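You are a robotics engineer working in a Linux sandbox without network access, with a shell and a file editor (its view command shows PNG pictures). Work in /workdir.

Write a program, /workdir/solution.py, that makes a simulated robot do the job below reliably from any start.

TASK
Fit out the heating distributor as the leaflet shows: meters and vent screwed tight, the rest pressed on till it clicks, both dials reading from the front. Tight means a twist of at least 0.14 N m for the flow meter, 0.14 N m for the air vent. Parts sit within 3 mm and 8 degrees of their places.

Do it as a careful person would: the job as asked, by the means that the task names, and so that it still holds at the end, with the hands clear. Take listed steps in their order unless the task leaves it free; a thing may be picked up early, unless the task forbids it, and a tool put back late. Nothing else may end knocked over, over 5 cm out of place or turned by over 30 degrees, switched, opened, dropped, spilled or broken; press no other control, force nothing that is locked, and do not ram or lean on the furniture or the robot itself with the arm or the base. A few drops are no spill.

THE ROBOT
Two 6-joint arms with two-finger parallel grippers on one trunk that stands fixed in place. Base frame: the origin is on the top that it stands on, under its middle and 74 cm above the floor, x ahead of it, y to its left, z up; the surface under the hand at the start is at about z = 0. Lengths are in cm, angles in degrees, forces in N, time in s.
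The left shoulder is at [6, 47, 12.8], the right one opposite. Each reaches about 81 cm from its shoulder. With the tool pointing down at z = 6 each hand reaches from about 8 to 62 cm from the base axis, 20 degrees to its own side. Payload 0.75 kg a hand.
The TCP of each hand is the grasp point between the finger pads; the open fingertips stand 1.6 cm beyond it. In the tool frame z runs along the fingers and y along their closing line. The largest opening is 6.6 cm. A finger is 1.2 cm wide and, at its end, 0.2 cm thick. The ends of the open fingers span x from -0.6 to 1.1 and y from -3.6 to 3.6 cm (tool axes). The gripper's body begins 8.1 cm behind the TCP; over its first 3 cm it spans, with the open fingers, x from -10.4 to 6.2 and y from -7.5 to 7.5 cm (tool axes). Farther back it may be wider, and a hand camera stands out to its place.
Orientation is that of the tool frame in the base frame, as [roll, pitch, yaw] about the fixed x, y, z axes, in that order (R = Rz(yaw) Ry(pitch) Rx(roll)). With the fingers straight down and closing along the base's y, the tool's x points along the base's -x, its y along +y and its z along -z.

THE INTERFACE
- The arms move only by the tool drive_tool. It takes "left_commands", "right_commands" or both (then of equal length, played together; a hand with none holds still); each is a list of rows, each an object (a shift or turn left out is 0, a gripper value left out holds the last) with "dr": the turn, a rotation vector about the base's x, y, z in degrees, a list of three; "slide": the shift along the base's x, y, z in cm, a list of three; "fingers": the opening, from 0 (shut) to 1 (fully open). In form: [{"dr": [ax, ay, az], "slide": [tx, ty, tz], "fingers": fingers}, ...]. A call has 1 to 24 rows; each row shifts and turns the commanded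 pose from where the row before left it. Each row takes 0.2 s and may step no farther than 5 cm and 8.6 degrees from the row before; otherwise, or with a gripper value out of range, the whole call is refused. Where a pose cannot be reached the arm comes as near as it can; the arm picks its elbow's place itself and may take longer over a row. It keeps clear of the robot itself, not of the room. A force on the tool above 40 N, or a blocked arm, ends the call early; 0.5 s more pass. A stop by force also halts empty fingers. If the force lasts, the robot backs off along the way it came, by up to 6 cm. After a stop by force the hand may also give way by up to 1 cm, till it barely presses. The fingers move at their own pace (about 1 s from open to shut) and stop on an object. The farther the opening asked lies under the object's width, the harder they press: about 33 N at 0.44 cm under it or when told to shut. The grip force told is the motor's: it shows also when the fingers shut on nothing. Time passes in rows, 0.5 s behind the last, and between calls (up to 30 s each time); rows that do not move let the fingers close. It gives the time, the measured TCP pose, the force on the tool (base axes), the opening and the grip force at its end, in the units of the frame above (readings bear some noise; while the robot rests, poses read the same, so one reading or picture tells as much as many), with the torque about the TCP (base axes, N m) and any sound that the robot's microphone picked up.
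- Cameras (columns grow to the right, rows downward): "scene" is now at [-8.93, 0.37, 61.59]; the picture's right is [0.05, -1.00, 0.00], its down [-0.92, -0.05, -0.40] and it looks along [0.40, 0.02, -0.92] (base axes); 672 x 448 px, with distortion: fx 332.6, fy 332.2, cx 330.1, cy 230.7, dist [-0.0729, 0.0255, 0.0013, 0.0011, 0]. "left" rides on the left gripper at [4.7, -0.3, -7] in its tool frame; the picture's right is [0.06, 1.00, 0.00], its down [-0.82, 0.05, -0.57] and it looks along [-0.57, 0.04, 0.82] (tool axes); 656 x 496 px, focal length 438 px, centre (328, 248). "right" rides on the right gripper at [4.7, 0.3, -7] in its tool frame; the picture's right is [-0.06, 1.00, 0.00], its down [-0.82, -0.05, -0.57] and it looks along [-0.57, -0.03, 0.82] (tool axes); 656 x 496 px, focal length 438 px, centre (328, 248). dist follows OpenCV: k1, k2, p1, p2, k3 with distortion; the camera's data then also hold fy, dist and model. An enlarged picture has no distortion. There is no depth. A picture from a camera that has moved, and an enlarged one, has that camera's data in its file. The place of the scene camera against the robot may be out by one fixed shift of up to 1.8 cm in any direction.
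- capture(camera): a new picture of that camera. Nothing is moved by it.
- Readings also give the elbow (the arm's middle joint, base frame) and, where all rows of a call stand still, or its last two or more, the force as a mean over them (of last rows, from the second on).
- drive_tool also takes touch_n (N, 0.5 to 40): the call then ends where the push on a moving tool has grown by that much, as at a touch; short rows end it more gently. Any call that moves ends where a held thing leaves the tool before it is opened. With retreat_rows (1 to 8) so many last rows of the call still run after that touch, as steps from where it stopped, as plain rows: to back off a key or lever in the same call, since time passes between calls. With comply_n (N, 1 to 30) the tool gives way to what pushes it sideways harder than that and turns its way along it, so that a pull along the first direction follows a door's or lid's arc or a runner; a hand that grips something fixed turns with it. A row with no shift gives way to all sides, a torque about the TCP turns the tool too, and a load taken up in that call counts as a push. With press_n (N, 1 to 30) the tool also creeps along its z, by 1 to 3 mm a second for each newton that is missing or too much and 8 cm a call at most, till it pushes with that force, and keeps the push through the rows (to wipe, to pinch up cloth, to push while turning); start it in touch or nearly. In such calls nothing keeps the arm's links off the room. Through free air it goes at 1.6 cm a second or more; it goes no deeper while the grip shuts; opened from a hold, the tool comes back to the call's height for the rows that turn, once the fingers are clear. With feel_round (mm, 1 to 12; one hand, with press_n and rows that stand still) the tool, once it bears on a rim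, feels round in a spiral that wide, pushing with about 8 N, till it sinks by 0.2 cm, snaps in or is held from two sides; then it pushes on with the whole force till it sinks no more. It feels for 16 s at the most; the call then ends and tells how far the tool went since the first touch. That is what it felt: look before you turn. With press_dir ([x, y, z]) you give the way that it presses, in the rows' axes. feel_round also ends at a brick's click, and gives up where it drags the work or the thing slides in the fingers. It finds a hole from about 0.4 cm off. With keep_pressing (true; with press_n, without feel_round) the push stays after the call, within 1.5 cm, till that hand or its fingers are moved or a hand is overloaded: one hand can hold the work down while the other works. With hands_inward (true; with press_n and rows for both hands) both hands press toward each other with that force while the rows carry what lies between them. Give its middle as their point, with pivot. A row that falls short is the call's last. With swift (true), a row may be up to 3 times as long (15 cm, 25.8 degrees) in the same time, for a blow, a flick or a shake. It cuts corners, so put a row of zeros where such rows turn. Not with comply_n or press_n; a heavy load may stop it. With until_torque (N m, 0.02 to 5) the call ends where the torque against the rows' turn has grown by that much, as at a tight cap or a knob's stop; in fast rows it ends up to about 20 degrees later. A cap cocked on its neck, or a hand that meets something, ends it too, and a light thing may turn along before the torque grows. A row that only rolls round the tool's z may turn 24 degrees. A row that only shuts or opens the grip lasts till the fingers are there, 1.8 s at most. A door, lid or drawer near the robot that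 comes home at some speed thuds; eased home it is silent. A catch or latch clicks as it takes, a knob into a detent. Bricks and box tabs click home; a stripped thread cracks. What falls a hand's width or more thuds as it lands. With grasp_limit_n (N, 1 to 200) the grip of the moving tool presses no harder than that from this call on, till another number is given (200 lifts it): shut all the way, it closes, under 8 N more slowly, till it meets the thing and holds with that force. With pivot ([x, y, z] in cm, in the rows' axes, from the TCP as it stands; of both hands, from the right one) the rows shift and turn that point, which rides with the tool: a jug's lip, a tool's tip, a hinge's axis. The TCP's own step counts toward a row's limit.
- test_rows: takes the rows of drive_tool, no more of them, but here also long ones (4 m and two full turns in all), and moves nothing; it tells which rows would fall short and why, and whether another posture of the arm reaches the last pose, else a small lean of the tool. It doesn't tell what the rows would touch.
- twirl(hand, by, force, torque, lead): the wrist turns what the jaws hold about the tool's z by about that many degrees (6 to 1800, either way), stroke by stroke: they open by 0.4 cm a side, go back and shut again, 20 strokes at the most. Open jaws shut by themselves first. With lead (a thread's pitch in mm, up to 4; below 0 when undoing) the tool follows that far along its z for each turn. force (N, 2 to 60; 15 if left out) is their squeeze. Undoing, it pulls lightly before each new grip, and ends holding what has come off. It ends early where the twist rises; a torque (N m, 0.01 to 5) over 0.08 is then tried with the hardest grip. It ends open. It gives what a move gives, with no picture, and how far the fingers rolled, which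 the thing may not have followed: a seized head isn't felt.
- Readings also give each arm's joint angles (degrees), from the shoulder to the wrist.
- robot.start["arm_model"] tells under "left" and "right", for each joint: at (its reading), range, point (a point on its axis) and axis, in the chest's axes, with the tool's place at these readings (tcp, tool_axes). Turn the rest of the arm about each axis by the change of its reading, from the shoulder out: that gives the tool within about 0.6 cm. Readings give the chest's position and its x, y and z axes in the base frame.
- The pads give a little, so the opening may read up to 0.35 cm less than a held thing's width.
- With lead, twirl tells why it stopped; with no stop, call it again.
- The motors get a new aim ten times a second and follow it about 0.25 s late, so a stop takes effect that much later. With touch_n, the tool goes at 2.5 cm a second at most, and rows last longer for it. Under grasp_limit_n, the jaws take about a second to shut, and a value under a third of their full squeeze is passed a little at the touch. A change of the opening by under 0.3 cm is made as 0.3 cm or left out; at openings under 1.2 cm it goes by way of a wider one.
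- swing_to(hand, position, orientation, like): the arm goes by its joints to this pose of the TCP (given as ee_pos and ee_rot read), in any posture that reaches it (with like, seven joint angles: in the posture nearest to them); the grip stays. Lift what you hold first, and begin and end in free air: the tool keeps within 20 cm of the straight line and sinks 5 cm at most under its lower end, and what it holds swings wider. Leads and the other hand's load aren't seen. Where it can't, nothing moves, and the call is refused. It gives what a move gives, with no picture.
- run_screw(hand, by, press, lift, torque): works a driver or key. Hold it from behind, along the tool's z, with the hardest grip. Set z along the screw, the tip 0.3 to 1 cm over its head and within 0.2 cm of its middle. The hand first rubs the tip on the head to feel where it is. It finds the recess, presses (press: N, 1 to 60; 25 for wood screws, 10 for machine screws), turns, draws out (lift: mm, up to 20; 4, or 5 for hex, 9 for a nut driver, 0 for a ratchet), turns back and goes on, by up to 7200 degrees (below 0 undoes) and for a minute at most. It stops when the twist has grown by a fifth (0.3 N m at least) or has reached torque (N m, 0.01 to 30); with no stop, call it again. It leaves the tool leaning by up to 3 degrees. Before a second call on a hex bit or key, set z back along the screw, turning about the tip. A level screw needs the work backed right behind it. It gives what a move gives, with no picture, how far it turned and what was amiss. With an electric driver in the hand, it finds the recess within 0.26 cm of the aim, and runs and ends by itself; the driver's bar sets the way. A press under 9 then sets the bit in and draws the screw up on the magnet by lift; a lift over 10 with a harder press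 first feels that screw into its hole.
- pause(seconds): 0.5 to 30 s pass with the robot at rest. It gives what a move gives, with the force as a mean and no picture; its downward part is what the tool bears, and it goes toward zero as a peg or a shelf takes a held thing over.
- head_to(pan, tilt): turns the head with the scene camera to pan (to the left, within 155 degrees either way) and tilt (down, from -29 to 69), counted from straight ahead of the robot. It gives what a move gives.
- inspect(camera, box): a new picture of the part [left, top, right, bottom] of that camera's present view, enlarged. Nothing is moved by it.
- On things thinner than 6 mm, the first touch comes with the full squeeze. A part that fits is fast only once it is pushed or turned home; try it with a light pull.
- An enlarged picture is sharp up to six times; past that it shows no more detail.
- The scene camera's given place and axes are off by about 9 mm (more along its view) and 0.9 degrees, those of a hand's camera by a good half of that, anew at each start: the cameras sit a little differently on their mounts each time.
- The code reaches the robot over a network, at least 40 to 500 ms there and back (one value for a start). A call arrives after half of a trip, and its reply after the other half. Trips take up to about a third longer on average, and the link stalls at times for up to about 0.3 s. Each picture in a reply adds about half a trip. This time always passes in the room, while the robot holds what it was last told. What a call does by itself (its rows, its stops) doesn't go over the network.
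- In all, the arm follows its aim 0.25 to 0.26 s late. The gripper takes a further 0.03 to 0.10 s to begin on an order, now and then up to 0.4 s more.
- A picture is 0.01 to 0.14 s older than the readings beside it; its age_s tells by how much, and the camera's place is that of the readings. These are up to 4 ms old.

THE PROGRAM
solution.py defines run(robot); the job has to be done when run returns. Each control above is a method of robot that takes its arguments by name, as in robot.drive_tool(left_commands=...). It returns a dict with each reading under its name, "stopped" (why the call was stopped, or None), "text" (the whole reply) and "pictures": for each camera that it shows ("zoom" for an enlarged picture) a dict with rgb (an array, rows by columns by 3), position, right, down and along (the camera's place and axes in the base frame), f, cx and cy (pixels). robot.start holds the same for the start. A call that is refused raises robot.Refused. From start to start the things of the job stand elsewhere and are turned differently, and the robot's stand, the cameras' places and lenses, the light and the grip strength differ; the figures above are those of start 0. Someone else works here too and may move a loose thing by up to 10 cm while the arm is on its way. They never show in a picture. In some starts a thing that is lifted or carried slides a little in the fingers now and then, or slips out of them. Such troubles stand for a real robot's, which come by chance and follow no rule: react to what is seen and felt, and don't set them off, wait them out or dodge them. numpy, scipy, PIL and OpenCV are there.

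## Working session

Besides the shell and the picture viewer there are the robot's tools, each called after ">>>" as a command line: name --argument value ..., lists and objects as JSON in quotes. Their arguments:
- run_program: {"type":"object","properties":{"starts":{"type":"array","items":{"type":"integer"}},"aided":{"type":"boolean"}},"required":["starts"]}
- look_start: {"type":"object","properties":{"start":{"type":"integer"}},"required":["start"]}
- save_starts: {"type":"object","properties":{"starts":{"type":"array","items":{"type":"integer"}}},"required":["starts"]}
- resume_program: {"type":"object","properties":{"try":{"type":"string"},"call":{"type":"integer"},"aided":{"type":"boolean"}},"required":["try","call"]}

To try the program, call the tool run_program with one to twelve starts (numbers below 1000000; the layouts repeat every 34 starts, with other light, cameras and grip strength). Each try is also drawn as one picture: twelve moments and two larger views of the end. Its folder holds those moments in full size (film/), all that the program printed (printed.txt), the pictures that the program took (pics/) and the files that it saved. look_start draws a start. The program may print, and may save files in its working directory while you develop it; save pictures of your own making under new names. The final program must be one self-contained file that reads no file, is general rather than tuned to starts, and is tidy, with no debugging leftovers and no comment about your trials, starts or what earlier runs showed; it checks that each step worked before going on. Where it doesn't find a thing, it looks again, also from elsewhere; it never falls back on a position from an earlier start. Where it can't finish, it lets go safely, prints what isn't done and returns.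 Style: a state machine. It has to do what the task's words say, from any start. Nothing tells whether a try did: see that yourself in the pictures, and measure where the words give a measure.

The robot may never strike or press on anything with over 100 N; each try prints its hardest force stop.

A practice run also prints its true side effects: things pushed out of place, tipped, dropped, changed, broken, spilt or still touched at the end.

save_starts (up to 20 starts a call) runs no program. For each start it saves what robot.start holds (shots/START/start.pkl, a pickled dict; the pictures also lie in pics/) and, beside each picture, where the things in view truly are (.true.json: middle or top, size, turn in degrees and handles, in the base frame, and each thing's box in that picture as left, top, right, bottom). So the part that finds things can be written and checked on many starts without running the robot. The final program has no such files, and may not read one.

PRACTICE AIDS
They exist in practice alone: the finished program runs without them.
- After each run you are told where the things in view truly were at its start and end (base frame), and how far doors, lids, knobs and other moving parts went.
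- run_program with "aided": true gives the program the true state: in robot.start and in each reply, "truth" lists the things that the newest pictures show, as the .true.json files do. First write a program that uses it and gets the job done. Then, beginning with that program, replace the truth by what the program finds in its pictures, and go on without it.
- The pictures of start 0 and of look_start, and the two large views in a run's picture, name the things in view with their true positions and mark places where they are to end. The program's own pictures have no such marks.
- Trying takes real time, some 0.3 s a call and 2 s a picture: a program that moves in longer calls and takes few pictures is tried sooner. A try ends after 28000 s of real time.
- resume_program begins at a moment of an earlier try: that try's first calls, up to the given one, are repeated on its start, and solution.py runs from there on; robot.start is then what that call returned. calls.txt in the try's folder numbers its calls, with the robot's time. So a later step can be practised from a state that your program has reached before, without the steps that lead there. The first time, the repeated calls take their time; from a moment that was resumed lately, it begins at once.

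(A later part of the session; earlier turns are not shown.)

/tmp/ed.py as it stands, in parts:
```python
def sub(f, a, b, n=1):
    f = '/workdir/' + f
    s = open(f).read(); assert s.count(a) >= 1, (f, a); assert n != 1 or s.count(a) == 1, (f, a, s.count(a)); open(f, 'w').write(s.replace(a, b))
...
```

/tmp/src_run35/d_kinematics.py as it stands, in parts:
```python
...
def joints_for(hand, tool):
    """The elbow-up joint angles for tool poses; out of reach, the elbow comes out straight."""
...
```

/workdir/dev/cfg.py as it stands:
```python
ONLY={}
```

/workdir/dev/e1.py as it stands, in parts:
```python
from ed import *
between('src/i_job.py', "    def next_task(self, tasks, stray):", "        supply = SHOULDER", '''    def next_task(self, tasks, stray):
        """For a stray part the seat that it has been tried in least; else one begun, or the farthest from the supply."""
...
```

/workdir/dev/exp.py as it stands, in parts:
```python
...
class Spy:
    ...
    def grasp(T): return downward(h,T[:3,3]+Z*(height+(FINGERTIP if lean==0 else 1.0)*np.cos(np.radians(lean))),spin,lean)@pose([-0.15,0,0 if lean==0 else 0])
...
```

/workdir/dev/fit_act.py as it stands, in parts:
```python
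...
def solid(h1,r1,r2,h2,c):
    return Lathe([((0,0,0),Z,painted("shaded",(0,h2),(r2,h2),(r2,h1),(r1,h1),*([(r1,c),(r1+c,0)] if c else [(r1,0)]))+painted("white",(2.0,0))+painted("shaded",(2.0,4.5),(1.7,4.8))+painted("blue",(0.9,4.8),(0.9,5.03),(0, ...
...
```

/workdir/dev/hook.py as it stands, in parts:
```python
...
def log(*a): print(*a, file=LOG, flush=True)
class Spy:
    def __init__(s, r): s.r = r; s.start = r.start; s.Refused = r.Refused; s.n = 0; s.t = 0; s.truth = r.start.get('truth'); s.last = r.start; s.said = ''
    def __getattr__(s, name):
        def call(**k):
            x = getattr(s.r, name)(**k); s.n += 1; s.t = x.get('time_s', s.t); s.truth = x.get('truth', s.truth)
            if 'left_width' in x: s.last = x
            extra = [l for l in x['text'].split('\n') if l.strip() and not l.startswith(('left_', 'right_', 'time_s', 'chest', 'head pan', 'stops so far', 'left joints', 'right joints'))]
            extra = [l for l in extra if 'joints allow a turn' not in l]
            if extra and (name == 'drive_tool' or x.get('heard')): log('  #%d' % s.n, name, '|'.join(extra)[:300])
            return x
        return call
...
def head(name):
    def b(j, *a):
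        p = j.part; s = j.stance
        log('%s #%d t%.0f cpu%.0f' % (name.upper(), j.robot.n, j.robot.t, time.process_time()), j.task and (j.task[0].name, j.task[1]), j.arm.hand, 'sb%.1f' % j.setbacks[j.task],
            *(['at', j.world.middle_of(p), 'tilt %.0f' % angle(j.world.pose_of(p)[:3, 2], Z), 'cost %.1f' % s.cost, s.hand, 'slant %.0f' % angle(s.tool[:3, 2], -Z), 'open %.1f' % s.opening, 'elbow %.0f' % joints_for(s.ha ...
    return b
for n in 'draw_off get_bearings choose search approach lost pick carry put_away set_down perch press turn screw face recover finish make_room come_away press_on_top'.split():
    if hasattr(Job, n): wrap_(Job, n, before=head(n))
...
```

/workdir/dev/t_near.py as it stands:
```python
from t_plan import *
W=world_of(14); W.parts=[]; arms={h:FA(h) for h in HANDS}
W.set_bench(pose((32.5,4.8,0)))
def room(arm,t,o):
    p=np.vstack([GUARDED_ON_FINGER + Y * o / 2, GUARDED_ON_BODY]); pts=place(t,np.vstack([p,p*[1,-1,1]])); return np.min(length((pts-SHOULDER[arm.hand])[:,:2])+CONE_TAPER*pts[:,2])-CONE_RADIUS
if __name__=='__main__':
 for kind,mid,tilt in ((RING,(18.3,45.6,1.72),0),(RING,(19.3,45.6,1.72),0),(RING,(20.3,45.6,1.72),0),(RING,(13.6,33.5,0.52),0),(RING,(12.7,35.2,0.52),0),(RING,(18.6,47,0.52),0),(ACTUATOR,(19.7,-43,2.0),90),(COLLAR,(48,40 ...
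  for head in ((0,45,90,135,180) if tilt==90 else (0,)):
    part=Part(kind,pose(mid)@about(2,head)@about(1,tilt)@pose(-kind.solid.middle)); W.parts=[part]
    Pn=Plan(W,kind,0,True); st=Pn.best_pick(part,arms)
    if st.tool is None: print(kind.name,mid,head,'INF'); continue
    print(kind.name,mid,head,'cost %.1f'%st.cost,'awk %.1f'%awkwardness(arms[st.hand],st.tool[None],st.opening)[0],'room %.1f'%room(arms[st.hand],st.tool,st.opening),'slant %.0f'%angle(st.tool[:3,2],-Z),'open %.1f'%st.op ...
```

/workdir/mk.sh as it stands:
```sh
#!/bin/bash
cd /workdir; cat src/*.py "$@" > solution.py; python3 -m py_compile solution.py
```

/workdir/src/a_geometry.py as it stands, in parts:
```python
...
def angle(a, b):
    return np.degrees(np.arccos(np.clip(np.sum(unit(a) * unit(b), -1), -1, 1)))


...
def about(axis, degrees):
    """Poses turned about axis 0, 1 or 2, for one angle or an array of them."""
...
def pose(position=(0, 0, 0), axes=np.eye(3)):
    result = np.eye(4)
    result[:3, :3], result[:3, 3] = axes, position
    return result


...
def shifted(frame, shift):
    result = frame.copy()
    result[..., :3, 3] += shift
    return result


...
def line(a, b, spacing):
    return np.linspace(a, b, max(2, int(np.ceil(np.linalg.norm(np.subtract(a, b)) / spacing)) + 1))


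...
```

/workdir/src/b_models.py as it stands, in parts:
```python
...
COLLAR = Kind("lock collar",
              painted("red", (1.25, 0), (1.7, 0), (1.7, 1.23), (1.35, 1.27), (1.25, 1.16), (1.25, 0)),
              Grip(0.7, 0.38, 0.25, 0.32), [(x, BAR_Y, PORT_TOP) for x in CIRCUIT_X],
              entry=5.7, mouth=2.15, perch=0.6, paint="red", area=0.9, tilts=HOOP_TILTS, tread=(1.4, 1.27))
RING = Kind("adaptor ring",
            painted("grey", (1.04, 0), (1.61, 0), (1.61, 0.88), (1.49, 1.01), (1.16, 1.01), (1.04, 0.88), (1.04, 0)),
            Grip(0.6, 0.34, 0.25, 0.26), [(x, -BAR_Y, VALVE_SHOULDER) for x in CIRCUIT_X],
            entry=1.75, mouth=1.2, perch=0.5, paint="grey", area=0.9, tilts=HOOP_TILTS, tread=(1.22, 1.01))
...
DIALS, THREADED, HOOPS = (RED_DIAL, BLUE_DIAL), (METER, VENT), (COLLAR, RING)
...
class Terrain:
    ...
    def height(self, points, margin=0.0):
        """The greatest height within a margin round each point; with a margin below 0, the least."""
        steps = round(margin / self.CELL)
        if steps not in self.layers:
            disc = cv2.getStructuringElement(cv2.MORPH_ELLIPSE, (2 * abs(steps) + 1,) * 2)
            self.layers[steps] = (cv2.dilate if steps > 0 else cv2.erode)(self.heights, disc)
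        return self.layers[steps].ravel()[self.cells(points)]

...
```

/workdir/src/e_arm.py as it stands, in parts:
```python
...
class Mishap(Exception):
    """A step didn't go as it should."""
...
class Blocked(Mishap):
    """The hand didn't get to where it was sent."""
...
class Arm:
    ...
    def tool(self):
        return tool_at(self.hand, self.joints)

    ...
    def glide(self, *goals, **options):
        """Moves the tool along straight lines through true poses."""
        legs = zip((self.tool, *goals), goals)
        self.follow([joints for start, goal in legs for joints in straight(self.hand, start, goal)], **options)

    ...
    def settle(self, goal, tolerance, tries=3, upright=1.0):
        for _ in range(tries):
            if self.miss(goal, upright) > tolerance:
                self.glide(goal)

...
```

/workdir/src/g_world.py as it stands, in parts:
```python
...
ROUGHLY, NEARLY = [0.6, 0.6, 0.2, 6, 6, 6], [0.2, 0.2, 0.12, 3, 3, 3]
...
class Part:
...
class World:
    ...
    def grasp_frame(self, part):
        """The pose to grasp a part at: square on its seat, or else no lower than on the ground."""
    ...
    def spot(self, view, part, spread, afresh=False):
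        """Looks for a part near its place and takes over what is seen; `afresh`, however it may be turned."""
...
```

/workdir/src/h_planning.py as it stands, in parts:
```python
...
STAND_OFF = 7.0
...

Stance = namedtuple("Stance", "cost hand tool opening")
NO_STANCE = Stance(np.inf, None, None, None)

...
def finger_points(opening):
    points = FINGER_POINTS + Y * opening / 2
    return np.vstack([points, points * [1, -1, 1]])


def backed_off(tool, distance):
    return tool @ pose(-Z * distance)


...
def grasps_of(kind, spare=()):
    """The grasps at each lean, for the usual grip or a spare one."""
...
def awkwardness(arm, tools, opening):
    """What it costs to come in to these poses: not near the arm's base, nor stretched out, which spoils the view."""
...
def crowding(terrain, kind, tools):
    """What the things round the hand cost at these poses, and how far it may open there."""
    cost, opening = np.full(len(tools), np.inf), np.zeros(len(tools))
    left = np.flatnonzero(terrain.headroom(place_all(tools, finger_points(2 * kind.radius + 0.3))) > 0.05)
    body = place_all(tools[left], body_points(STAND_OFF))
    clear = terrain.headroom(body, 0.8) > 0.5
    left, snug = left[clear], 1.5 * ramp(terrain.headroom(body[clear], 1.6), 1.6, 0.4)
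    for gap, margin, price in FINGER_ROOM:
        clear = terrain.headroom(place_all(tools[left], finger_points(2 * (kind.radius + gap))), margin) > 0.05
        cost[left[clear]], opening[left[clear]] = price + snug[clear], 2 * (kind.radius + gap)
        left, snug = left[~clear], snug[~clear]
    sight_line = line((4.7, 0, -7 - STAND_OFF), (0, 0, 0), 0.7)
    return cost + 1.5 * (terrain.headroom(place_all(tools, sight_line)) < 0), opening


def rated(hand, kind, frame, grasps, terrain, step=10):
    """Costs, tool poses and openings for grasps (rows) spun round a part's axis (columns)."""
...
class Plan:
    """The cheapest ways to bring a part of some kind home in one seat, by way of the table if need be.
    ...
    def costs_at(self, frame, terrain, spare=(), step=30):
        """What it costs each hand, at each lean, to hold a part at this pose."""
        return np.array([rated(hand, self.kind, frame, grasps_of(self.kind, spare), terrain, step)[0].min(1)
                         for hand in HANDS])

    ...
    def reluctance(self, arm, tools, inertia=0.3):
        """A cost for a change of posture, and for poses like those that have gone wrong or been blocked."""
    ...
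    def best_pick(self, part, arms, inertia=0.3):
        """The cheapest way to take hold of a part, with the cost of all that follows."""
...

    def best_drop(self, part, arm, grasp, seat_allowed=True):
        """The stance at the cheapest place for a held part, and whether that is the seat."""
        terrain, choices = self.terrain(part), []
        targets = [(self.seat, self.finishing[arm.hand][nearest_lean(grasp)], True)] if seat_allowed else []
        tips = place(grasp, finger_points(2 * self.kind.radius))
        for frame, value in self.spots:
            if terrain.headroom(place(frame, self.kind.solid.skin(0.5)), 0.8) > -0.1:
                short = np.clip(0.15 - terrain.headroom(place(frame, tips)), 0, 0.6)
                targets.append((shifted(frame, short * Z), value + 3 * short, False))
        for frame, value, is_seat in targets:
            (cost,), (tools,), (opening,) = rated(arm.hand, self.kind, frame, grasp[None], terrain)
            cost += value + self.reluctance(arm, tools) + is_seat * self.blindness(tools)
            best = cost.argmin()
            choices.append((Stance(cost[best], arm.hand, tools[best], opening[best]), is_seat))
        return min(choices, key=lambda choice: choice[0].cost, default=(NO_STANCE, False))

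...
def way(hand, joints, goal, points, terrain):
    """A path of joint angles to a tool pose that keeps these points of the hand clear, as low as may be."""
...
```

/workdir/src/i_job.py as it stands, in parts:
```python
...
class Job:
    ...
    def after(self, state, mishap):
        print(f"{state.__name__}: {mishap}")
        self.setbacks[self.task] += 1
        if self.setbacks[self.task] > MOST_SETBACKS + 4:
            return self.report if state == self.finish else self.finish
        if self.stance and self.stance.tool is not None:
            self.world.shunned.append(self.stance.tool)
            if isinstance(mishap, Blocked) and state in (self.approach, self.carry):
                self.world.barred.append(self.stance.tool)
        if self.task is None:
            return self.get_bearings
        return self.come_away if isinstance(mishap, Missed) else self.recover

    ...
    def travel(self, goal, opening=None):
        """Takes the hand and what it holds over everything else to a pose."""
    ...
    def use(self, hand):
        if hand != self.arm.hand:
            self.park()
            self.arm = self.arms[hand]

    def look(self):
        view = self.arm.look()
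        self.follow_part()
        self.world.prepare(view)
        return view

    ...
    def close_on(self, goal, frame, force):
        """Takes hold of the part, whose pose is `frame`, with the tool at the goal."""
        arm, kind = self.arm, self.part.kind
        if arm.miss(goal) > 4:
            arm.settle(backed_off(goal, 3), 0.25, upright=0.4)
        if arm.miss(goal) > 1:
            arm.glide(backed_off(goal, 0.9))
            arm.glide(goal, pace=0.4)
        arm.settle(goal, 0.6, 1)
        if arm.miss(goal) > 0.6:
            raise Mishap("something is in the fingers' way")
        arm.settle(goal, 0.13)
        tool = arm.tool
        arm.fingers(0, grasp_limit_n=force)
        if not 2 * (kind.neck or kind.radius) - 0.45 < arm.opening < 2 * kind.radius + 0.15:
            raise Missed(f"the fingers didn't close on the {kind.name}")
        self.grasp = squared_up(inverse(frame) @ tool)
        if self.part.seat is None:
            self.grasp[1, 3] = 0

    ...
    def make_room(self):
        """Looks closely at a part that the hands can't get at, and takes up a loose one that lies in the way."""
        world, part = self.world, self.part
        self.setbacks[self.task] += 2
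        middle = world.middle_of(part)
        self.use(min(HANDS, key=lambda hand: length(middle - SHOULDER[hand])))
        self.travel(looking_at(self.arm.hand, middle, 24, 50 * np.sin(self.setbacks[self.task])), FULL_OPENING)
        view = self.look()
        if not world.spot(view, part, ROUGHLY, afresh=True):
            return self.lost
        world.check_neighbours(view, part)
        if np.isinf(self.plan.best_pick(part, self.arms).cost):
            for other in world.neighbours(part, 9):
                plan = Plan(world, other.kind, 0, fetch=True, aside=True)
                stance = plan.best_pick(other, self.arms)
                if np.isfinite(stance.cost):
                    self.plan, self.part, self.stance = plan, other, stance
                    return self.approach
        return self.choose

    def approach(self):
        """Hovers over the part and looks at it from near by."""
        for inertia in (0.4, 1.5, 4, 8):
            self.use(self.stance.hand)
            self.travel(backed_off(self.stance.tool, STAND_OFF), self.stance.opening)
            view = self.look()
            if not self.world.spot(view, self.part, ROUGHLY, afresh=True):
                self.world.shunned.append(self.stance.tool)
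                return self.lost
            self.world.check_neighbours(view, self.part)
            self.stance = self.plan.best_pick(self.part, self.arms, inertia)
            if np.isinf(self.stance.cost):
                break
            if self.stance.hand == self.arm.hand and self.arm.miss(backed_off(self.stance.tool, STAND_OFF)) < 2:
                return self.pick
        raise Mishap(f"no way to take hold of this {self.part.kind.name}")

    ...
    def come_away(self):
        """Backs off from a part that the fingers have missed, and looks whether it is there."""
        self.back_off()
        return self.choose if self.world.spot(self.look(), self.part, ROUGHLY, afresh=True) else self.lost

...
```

```bash
cd /workdir && ls runs | tail -30; ls shots | head -50
```

```text
031_start147
031_start148
031_start149
031_start174
031_start176
031_start177
031_start184
032_start180
032_start182
032_start208
033_start208
034_start208
035_start17
035_start18
035_start19
035_start20
035_start21
035_start22
035_start23
035_start24
035_start25
035_start26
035_start27
035_start28
036_start17
036_start22
036_start25
037_start0
037_start1
038_start0
0
1
10
11
12
13
14
15
16
2
3
4
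5
6
7
8
9
```

```bash
cd /workdir && for r in 036_start17 036_start22 036_start25; do tail -1 runs/$r/calls.txt | cut -c1-150; grep -a '^END' runs/$r/log.txt | cut -c1-60; done; for d in runs/035_*; do echo $d $(wc -l < $d/calls.txt) $(tail -1 $d/calls.txt | cut -c1-40) $(wc -l < $d/printed.txt); done; grep -n "rated(\|crowding(" src/*.py
```

```text
2659 3465.2 s drive_tool
END #2659 t3465 cpu419 mem269 [ -2.02   0.    -0.19   1.07  
1261 1863.8 s drive_tool
END #1261 t1864 cpu183 mem270 [  0.16   0.01  -0.11  -0.82  
1030 1773.2 s drive_tool
END #1030 t1773 cpu106 mem269 [  1.3    0.22  -0.13  -3.02  
runs/035_start17 1714 1714 2406.3 s drive_tool 55
runs/035_start18 1022 1022 1678.3 s drive_tool 1
runs/035_start19 956 956 1490.2 s drive_tool 1
runs/035_start20 1017 1017 1533.4 s drive_tool 2
runs/035_start21 930 930 1403.7 s drive_tool 2
runs/035_start22 1157 1157 1805.3 s drive_tool 12
runs/035_start23 1075 1075 1518.6 s drive_tool 1
runs/035_start24 1063 1063 1706.9 s drive_tool 1
runs/035_start25 1038 1038 1809.7 s drive_tool 7
runs/035_start26 1054 1054 1749.9 s drive_tool 2
runs/035_start27 1000 1000 1820.6 s drive_tool 1
runs/035_start28 1002 1002 1512.7 s drive_tool 1
src/h_planning.py:64:def crowding(terrain, kind, tools):
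src/h_planning.py:79:def rated(hand, kind, frame, grasps, terrain, step=10):
src/h_planning.py:88:        extra, opening[live] = crowding(terrain, kind, tools[live])
src/h_planning.py:111:    for index, cost, tools in zip(near, *rated(hand, kind, seat, grasps_of(kind)[near], terrain)[:2]):
src/h_planning.py:178:        return np.array([rated(hand, self.kind, frame, grasps_of(self.kind, spare), terrain, step)[0].min(1)
src/h_planning.py:226:                cost, tools, opening = rated(hand, self.kind, frame, grasps_of(self.kind, spare), terrain)
src/h_planning.py:247:            (cost,), (tools,), (opening,) = rated(arm.hand, self.kind, frame, grasp[None], terrain)
src/h_planning.py:272:        (cost,), (tools,), (opening,) = rated(hand, self.kind, self.seat, grasp[None], self.terrain(part))
```

```bash
cd /workdir/dev && python3 - <<'EOF'
from ed import sub
f='src/h_planning.py'
sub(f,'''def crowding(terrain, kind, tools):
    """What the things round the hand cost at these poses, and how far it may open there."""''','''def crowding(terrain, radius, tools):
    """What the things round the hand cost at these poses, and how far it may open there round this radius."""''')
sub(f,'finger_points(2 * kind.radius + 0.3))) > 0.05)','finger_points(2 * radius + 0.3))) > 0.05)')
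sub(f,'finger_points(2 * (kind.radius + gap))), margin)','finger_points(2 * (radius + gap))), margin)')
sub(f,'price + snug[clear], 2 * (kind.radius + gap)','price + snug[clear], 2 * (radius + gap)')
sub(f,'def rated(hand, kind, frame, grasps, terrain, step=10):','def rated(hand, radius, frame, grasps, terrain, step=10):')
sub(f,'crowding(terrain, kind, tools[live])','crowding(terrain, radius, tools[live])')
sub(f,'*rated(hand, kind, seat, grasps_of(kind)[near], terrain)','*rated(hand, kind.radius, seat, grasps_of(kind)[near], terrain)')
sub(f,'[rated(hand, self.kind, frame, grasps_of(self.kind, spare), terrain, step)','[rated(hand, self.kind.radius, frame, grasps_of(self.kind, spare), terrain, step)')
sub(f,'opening = rated(hand, self.kind, frame,','opening = rated(hand, self.kind.radius, frame,')
sub(f,'rated(arm.hand, self.kind, frame,','rated(arm.hand, self.kind.radius, frame,')
sub(f,'rated(hand, self.kind, self.seat, grasp[None], self.terrain(part))','rated(hand, self.kind.radius, self.seat, grasp[None], self.terrain(part))')
sub(f,'''    def best_drop(self, part, arm, grasp, seat_allowed=True):''','''    def best_drag(self, part, arms):
        """A stance for shut fingertips in the hole of a flat hoop, and a shift that takes the hoop into the open."""
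        terrain, frame, kind = self.world.terrain([part]), self.world.grasp_frame(part), self.kind
        choices = [(NO_STANCE, None)]
        for shift, arm in itertools.product(DRAGS if kind in HOOPS and frame[2, 2] > 0.96 else (), arms.values()):
            trail, goal = frame[:3, 3] + line(shift / 4, shift, 0.4), shifted(frame, shift)
            heights = np.r_[terrain.height(trail, kind.radius), terrain.height(trail[-1], -kind.radius)]
            if np.abs(heights - frame[2, 3]).max() < 0.35:
                cost, tools, opening = rated(arm.hand, 0, frame, grasps_of(kind), terrain, 30)
                cost += awkwardness(arm, tools, 1) + self.reluctance(arm, tools)
                cost += rated(arm.hand, 0, goal, grasps_of(kind), terrain, 30)[0] + self.costs_at(goal, terrain).min()
                cost += awkwardness(arm, shifted(tools, shift), 2 * kind.radius + 2)
                best = np.unravel_index(cost.argmin(), cost.shape)
                choices.append((Stance(cost[best], arm.hand, tools[best], opening[best]), shift))
        return min(choices, key=lambda choice: choice[0].cost)

    def best_drop(self, part, arm, grasp, seat_allowed=True):''')
sub(f,'''
Stance = namedtuple(''','''DRAGS = 4.5 * about(2, np.arange(0, 360, 30))[:, :3, 0]

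Stance = namedtuple(''')
f='src/i_job.py'
sub(f,'''        """Looks closely at a part that the hands can't get at, and takes up a loose one that lies in the way."""''','''        """Looks closely at a part that the hands can't get at, and drags it out or takes up one that is in the way."""''')
sub(f,'''        if np.isinf(self.plan.best_pick(part, self.arms).cost):
            for other''','''        if np.isinf(self.plan.best_pick(part, self.arms).cost):
            self.stance, _ = self.plan.best_drag(part, self.arms)
            if np.isfinite(self.stance.cost):
                return self.drag
            for other''')
sub(f,'''    def approach(self):''','''    def drag(self):
        """Puts the shut fingertips into a hoop and draws it over the ground to where it can be picked up."""
        self.use(self.stance.hand)
        arm, part = self.arm, self.part
        for _ in range(2):
            self.travel(backed_off(self.stance.tool, STAND_OFF), self.stance.opening)
            if not self.world.spot(self.look(), part, ROUGHLY, afresh=True):
                return self.lost
            self.stance, shift = self.plan.best_drag(part, {arm.hand: arm})
            if np.isinf(self.stance.cost):
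                raise Mishap(f"no way to drag this {part.kind.name}")
        goal = self.stance.tool
        self.travel(backed_off(goal, 3), 0)
        arm.settle(backed_off(goal, 1.5), 0.15)
        arm.glide(goal, pace=0.3, free=False)
        arm.glide(shifted(goal, shift), pace=0.3, free=False)
        part.pose = shifted(part.pose, (arm.tool - goal)[:3, 3] * [0.9, 0.9, 0])
        arm.glide(backed_off(arm.tool, 2.5), pace=0.5)
        return self.come_away

    def approach(self):''')
sub(f,'''state in (self.approach, self.carry):''','''state in (self.approach, self.pick, self.carry):''')
sub(f,'''raise Mishap("something is in the fingers' way")''','''raise Blocked("something is in the fingers' way")''')
sub(f,'''"""Backs off from a part that the fingers have missed, and looks whether it is there."""''','''"""Backs off from a part that the fingers have missed or dragged, and looks whether it is there."""''')
sub('dev/hook.py',"'draw_off get_bearings","'drag draw_off get_bearings")
sub('dev/hook.py',"'set_down', 'press_on_top')","'set_down', 'press_on_top', 'drag')")
sub('dev/hook.py',"""            x = getattr(s.r, name)(**k);""","""            if s.n > CAP or time.time() - T0 > 60 * MINUTES: raise KeyError('cap')
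            x = getattr(s.r, name)(**k);""")
sub('dev/hook.py',"class Spy:","CAP, MINUTES, T0 = 1500, 75, time.time()\nclass Spy:")
EOF
cat > t_drag.py <<'EOF'
from t_near import *
for kind,mid in ((RING,(18.3,45.6,1.72)),(COLLAR,(18.3,45.4,1.85)),(RING,(19.0,45.5,1.72)),(RING,(45,45.4,1.72)),(RING,(16.1,36.5,0.52))):
    part=Part(kind,pose(mid)@pose(-kind.solid.middle)); W.parts=[part]
    Pn=Plan(W,kind,0,True); t0=time.time(); st,sh=Pn.best_drag(part,arms)
    if st.tool is None: print(kind.name,mid,'INF'); continue
    print(kind.name,mid,'%.1fs'%(time.time()-t0),'pick %.1f'%Pn.best_pick(part,arms).cost,'cost %.1f'%st.cost,sh,'room %.1f'%room(arms[st.hand],st.tool,0.3),'slant %.0f'%angle(st.tool[:3,2],-Z),'open %.1f'%st.opening,'hover',joints_for(st.hand,backed_off(st.tool,7)).round())
    part.pose=shifted(part.pose,sh); print('   then %.1f'%Pn.best_pick(part,arms).cost)
EOF
cd /workdir && ./mk.sh && cd dev && python3 t_drag.py; awk 'length>120{print FILENAME": "FNR}' ../src/*.py; grep -n "rated(" *.py | head
```

```text
adaptor ring (18.3, 45.6, 1.72) 0.1s pick inf cost 3.8 [ 3.9  -2.25  0.  ] room 0.6 slant 30 open 1.1 hover [ -3.  -7. 132.  -2.  85.  -2.]
   then 0.3
lock collar (18.3, 45.4, 1.85) 0.1s pick inf cost 3.8 [ 3.9  -2.25  0.  ] room 0.6 slant 30 open 1.1 hover [ -3.  -8. 132.  -2.  85.  -3.]
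   then 1.4
adaptor ring (19.0, 45.5, 1.72) 0.1s pick 16.4 cost 1.0 [ 3.9  -2.25  0.  ] room 1.1 slant 20 open 1.1 hover [ -4. -17. 137.  -1.  80.  -3.]
   then 0.3
adaptor ring (45, 45.4, 1.72) INF
adaptor ring (16.1, 36.5, 0.52) 0.1s pick 5.3 cost 2.1 [-2.25 -3.9   0.  ] room 2.5 slant 30 open 0.9 hover [-53.  -2. 129.   4.  83.   6.]
   then 1.6
colstat.py:5:    d,cal,v,hv,sup=calibrated(s); B=cal.site(BENCH); D=Body(DISTRIBUTOR,cal.site(DISTRIBUTOR))
ds.py:8:def calibrated(s,bench=True):
ds.py:24:        d,cal,v,hv,sup=calibrated(s); pickle.dump((cal.state,cal.spread),open(f,'wb'))
fitbench.py:17:        d,cal,v,hv,sup=calibrated(s); V.append(v); t=[t for t in d['truth'] if t['name']=='air vent'][0]['centre']; T=pose([t[0]-10.5,t[1]+37.8,0]); D=[Body(DISTRIBUTOR,cal.distributor())]
fitbench2.py:7:    d,cal,v,hv,sup=calibrated(s); t=[t for t in d['truth'] if t['name']=='air vent'][0]; T=pose([*t['centre'][:2],0])@about(2,t['yaw']+90)@pose([-10.5,37.8,0]); D=[Body(DISTRIBUTOR,cal.distributor())]; C[s]=(v,T,D,d,cal)
t_110.py:14:    c,t,o=rated('right',ACTUATOR,fr,grasps_of(ACTUATOR,spare),terrain)
t_110.py:21:        c,t,o=rated('right',ACTUATOR,fr,grasps_of(ACTUATOR,spare),terrain)
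t_dial.py:10:        (cost,),(tools,),_=rated(hand,kind,seat,g,terrain)
```

```bash
cd /workdir && ./mk.sh dev/hook.py && rm -rf /tmp/src_run39 && cp -r src /tmp/src_run39
```

```text
(no output)
```

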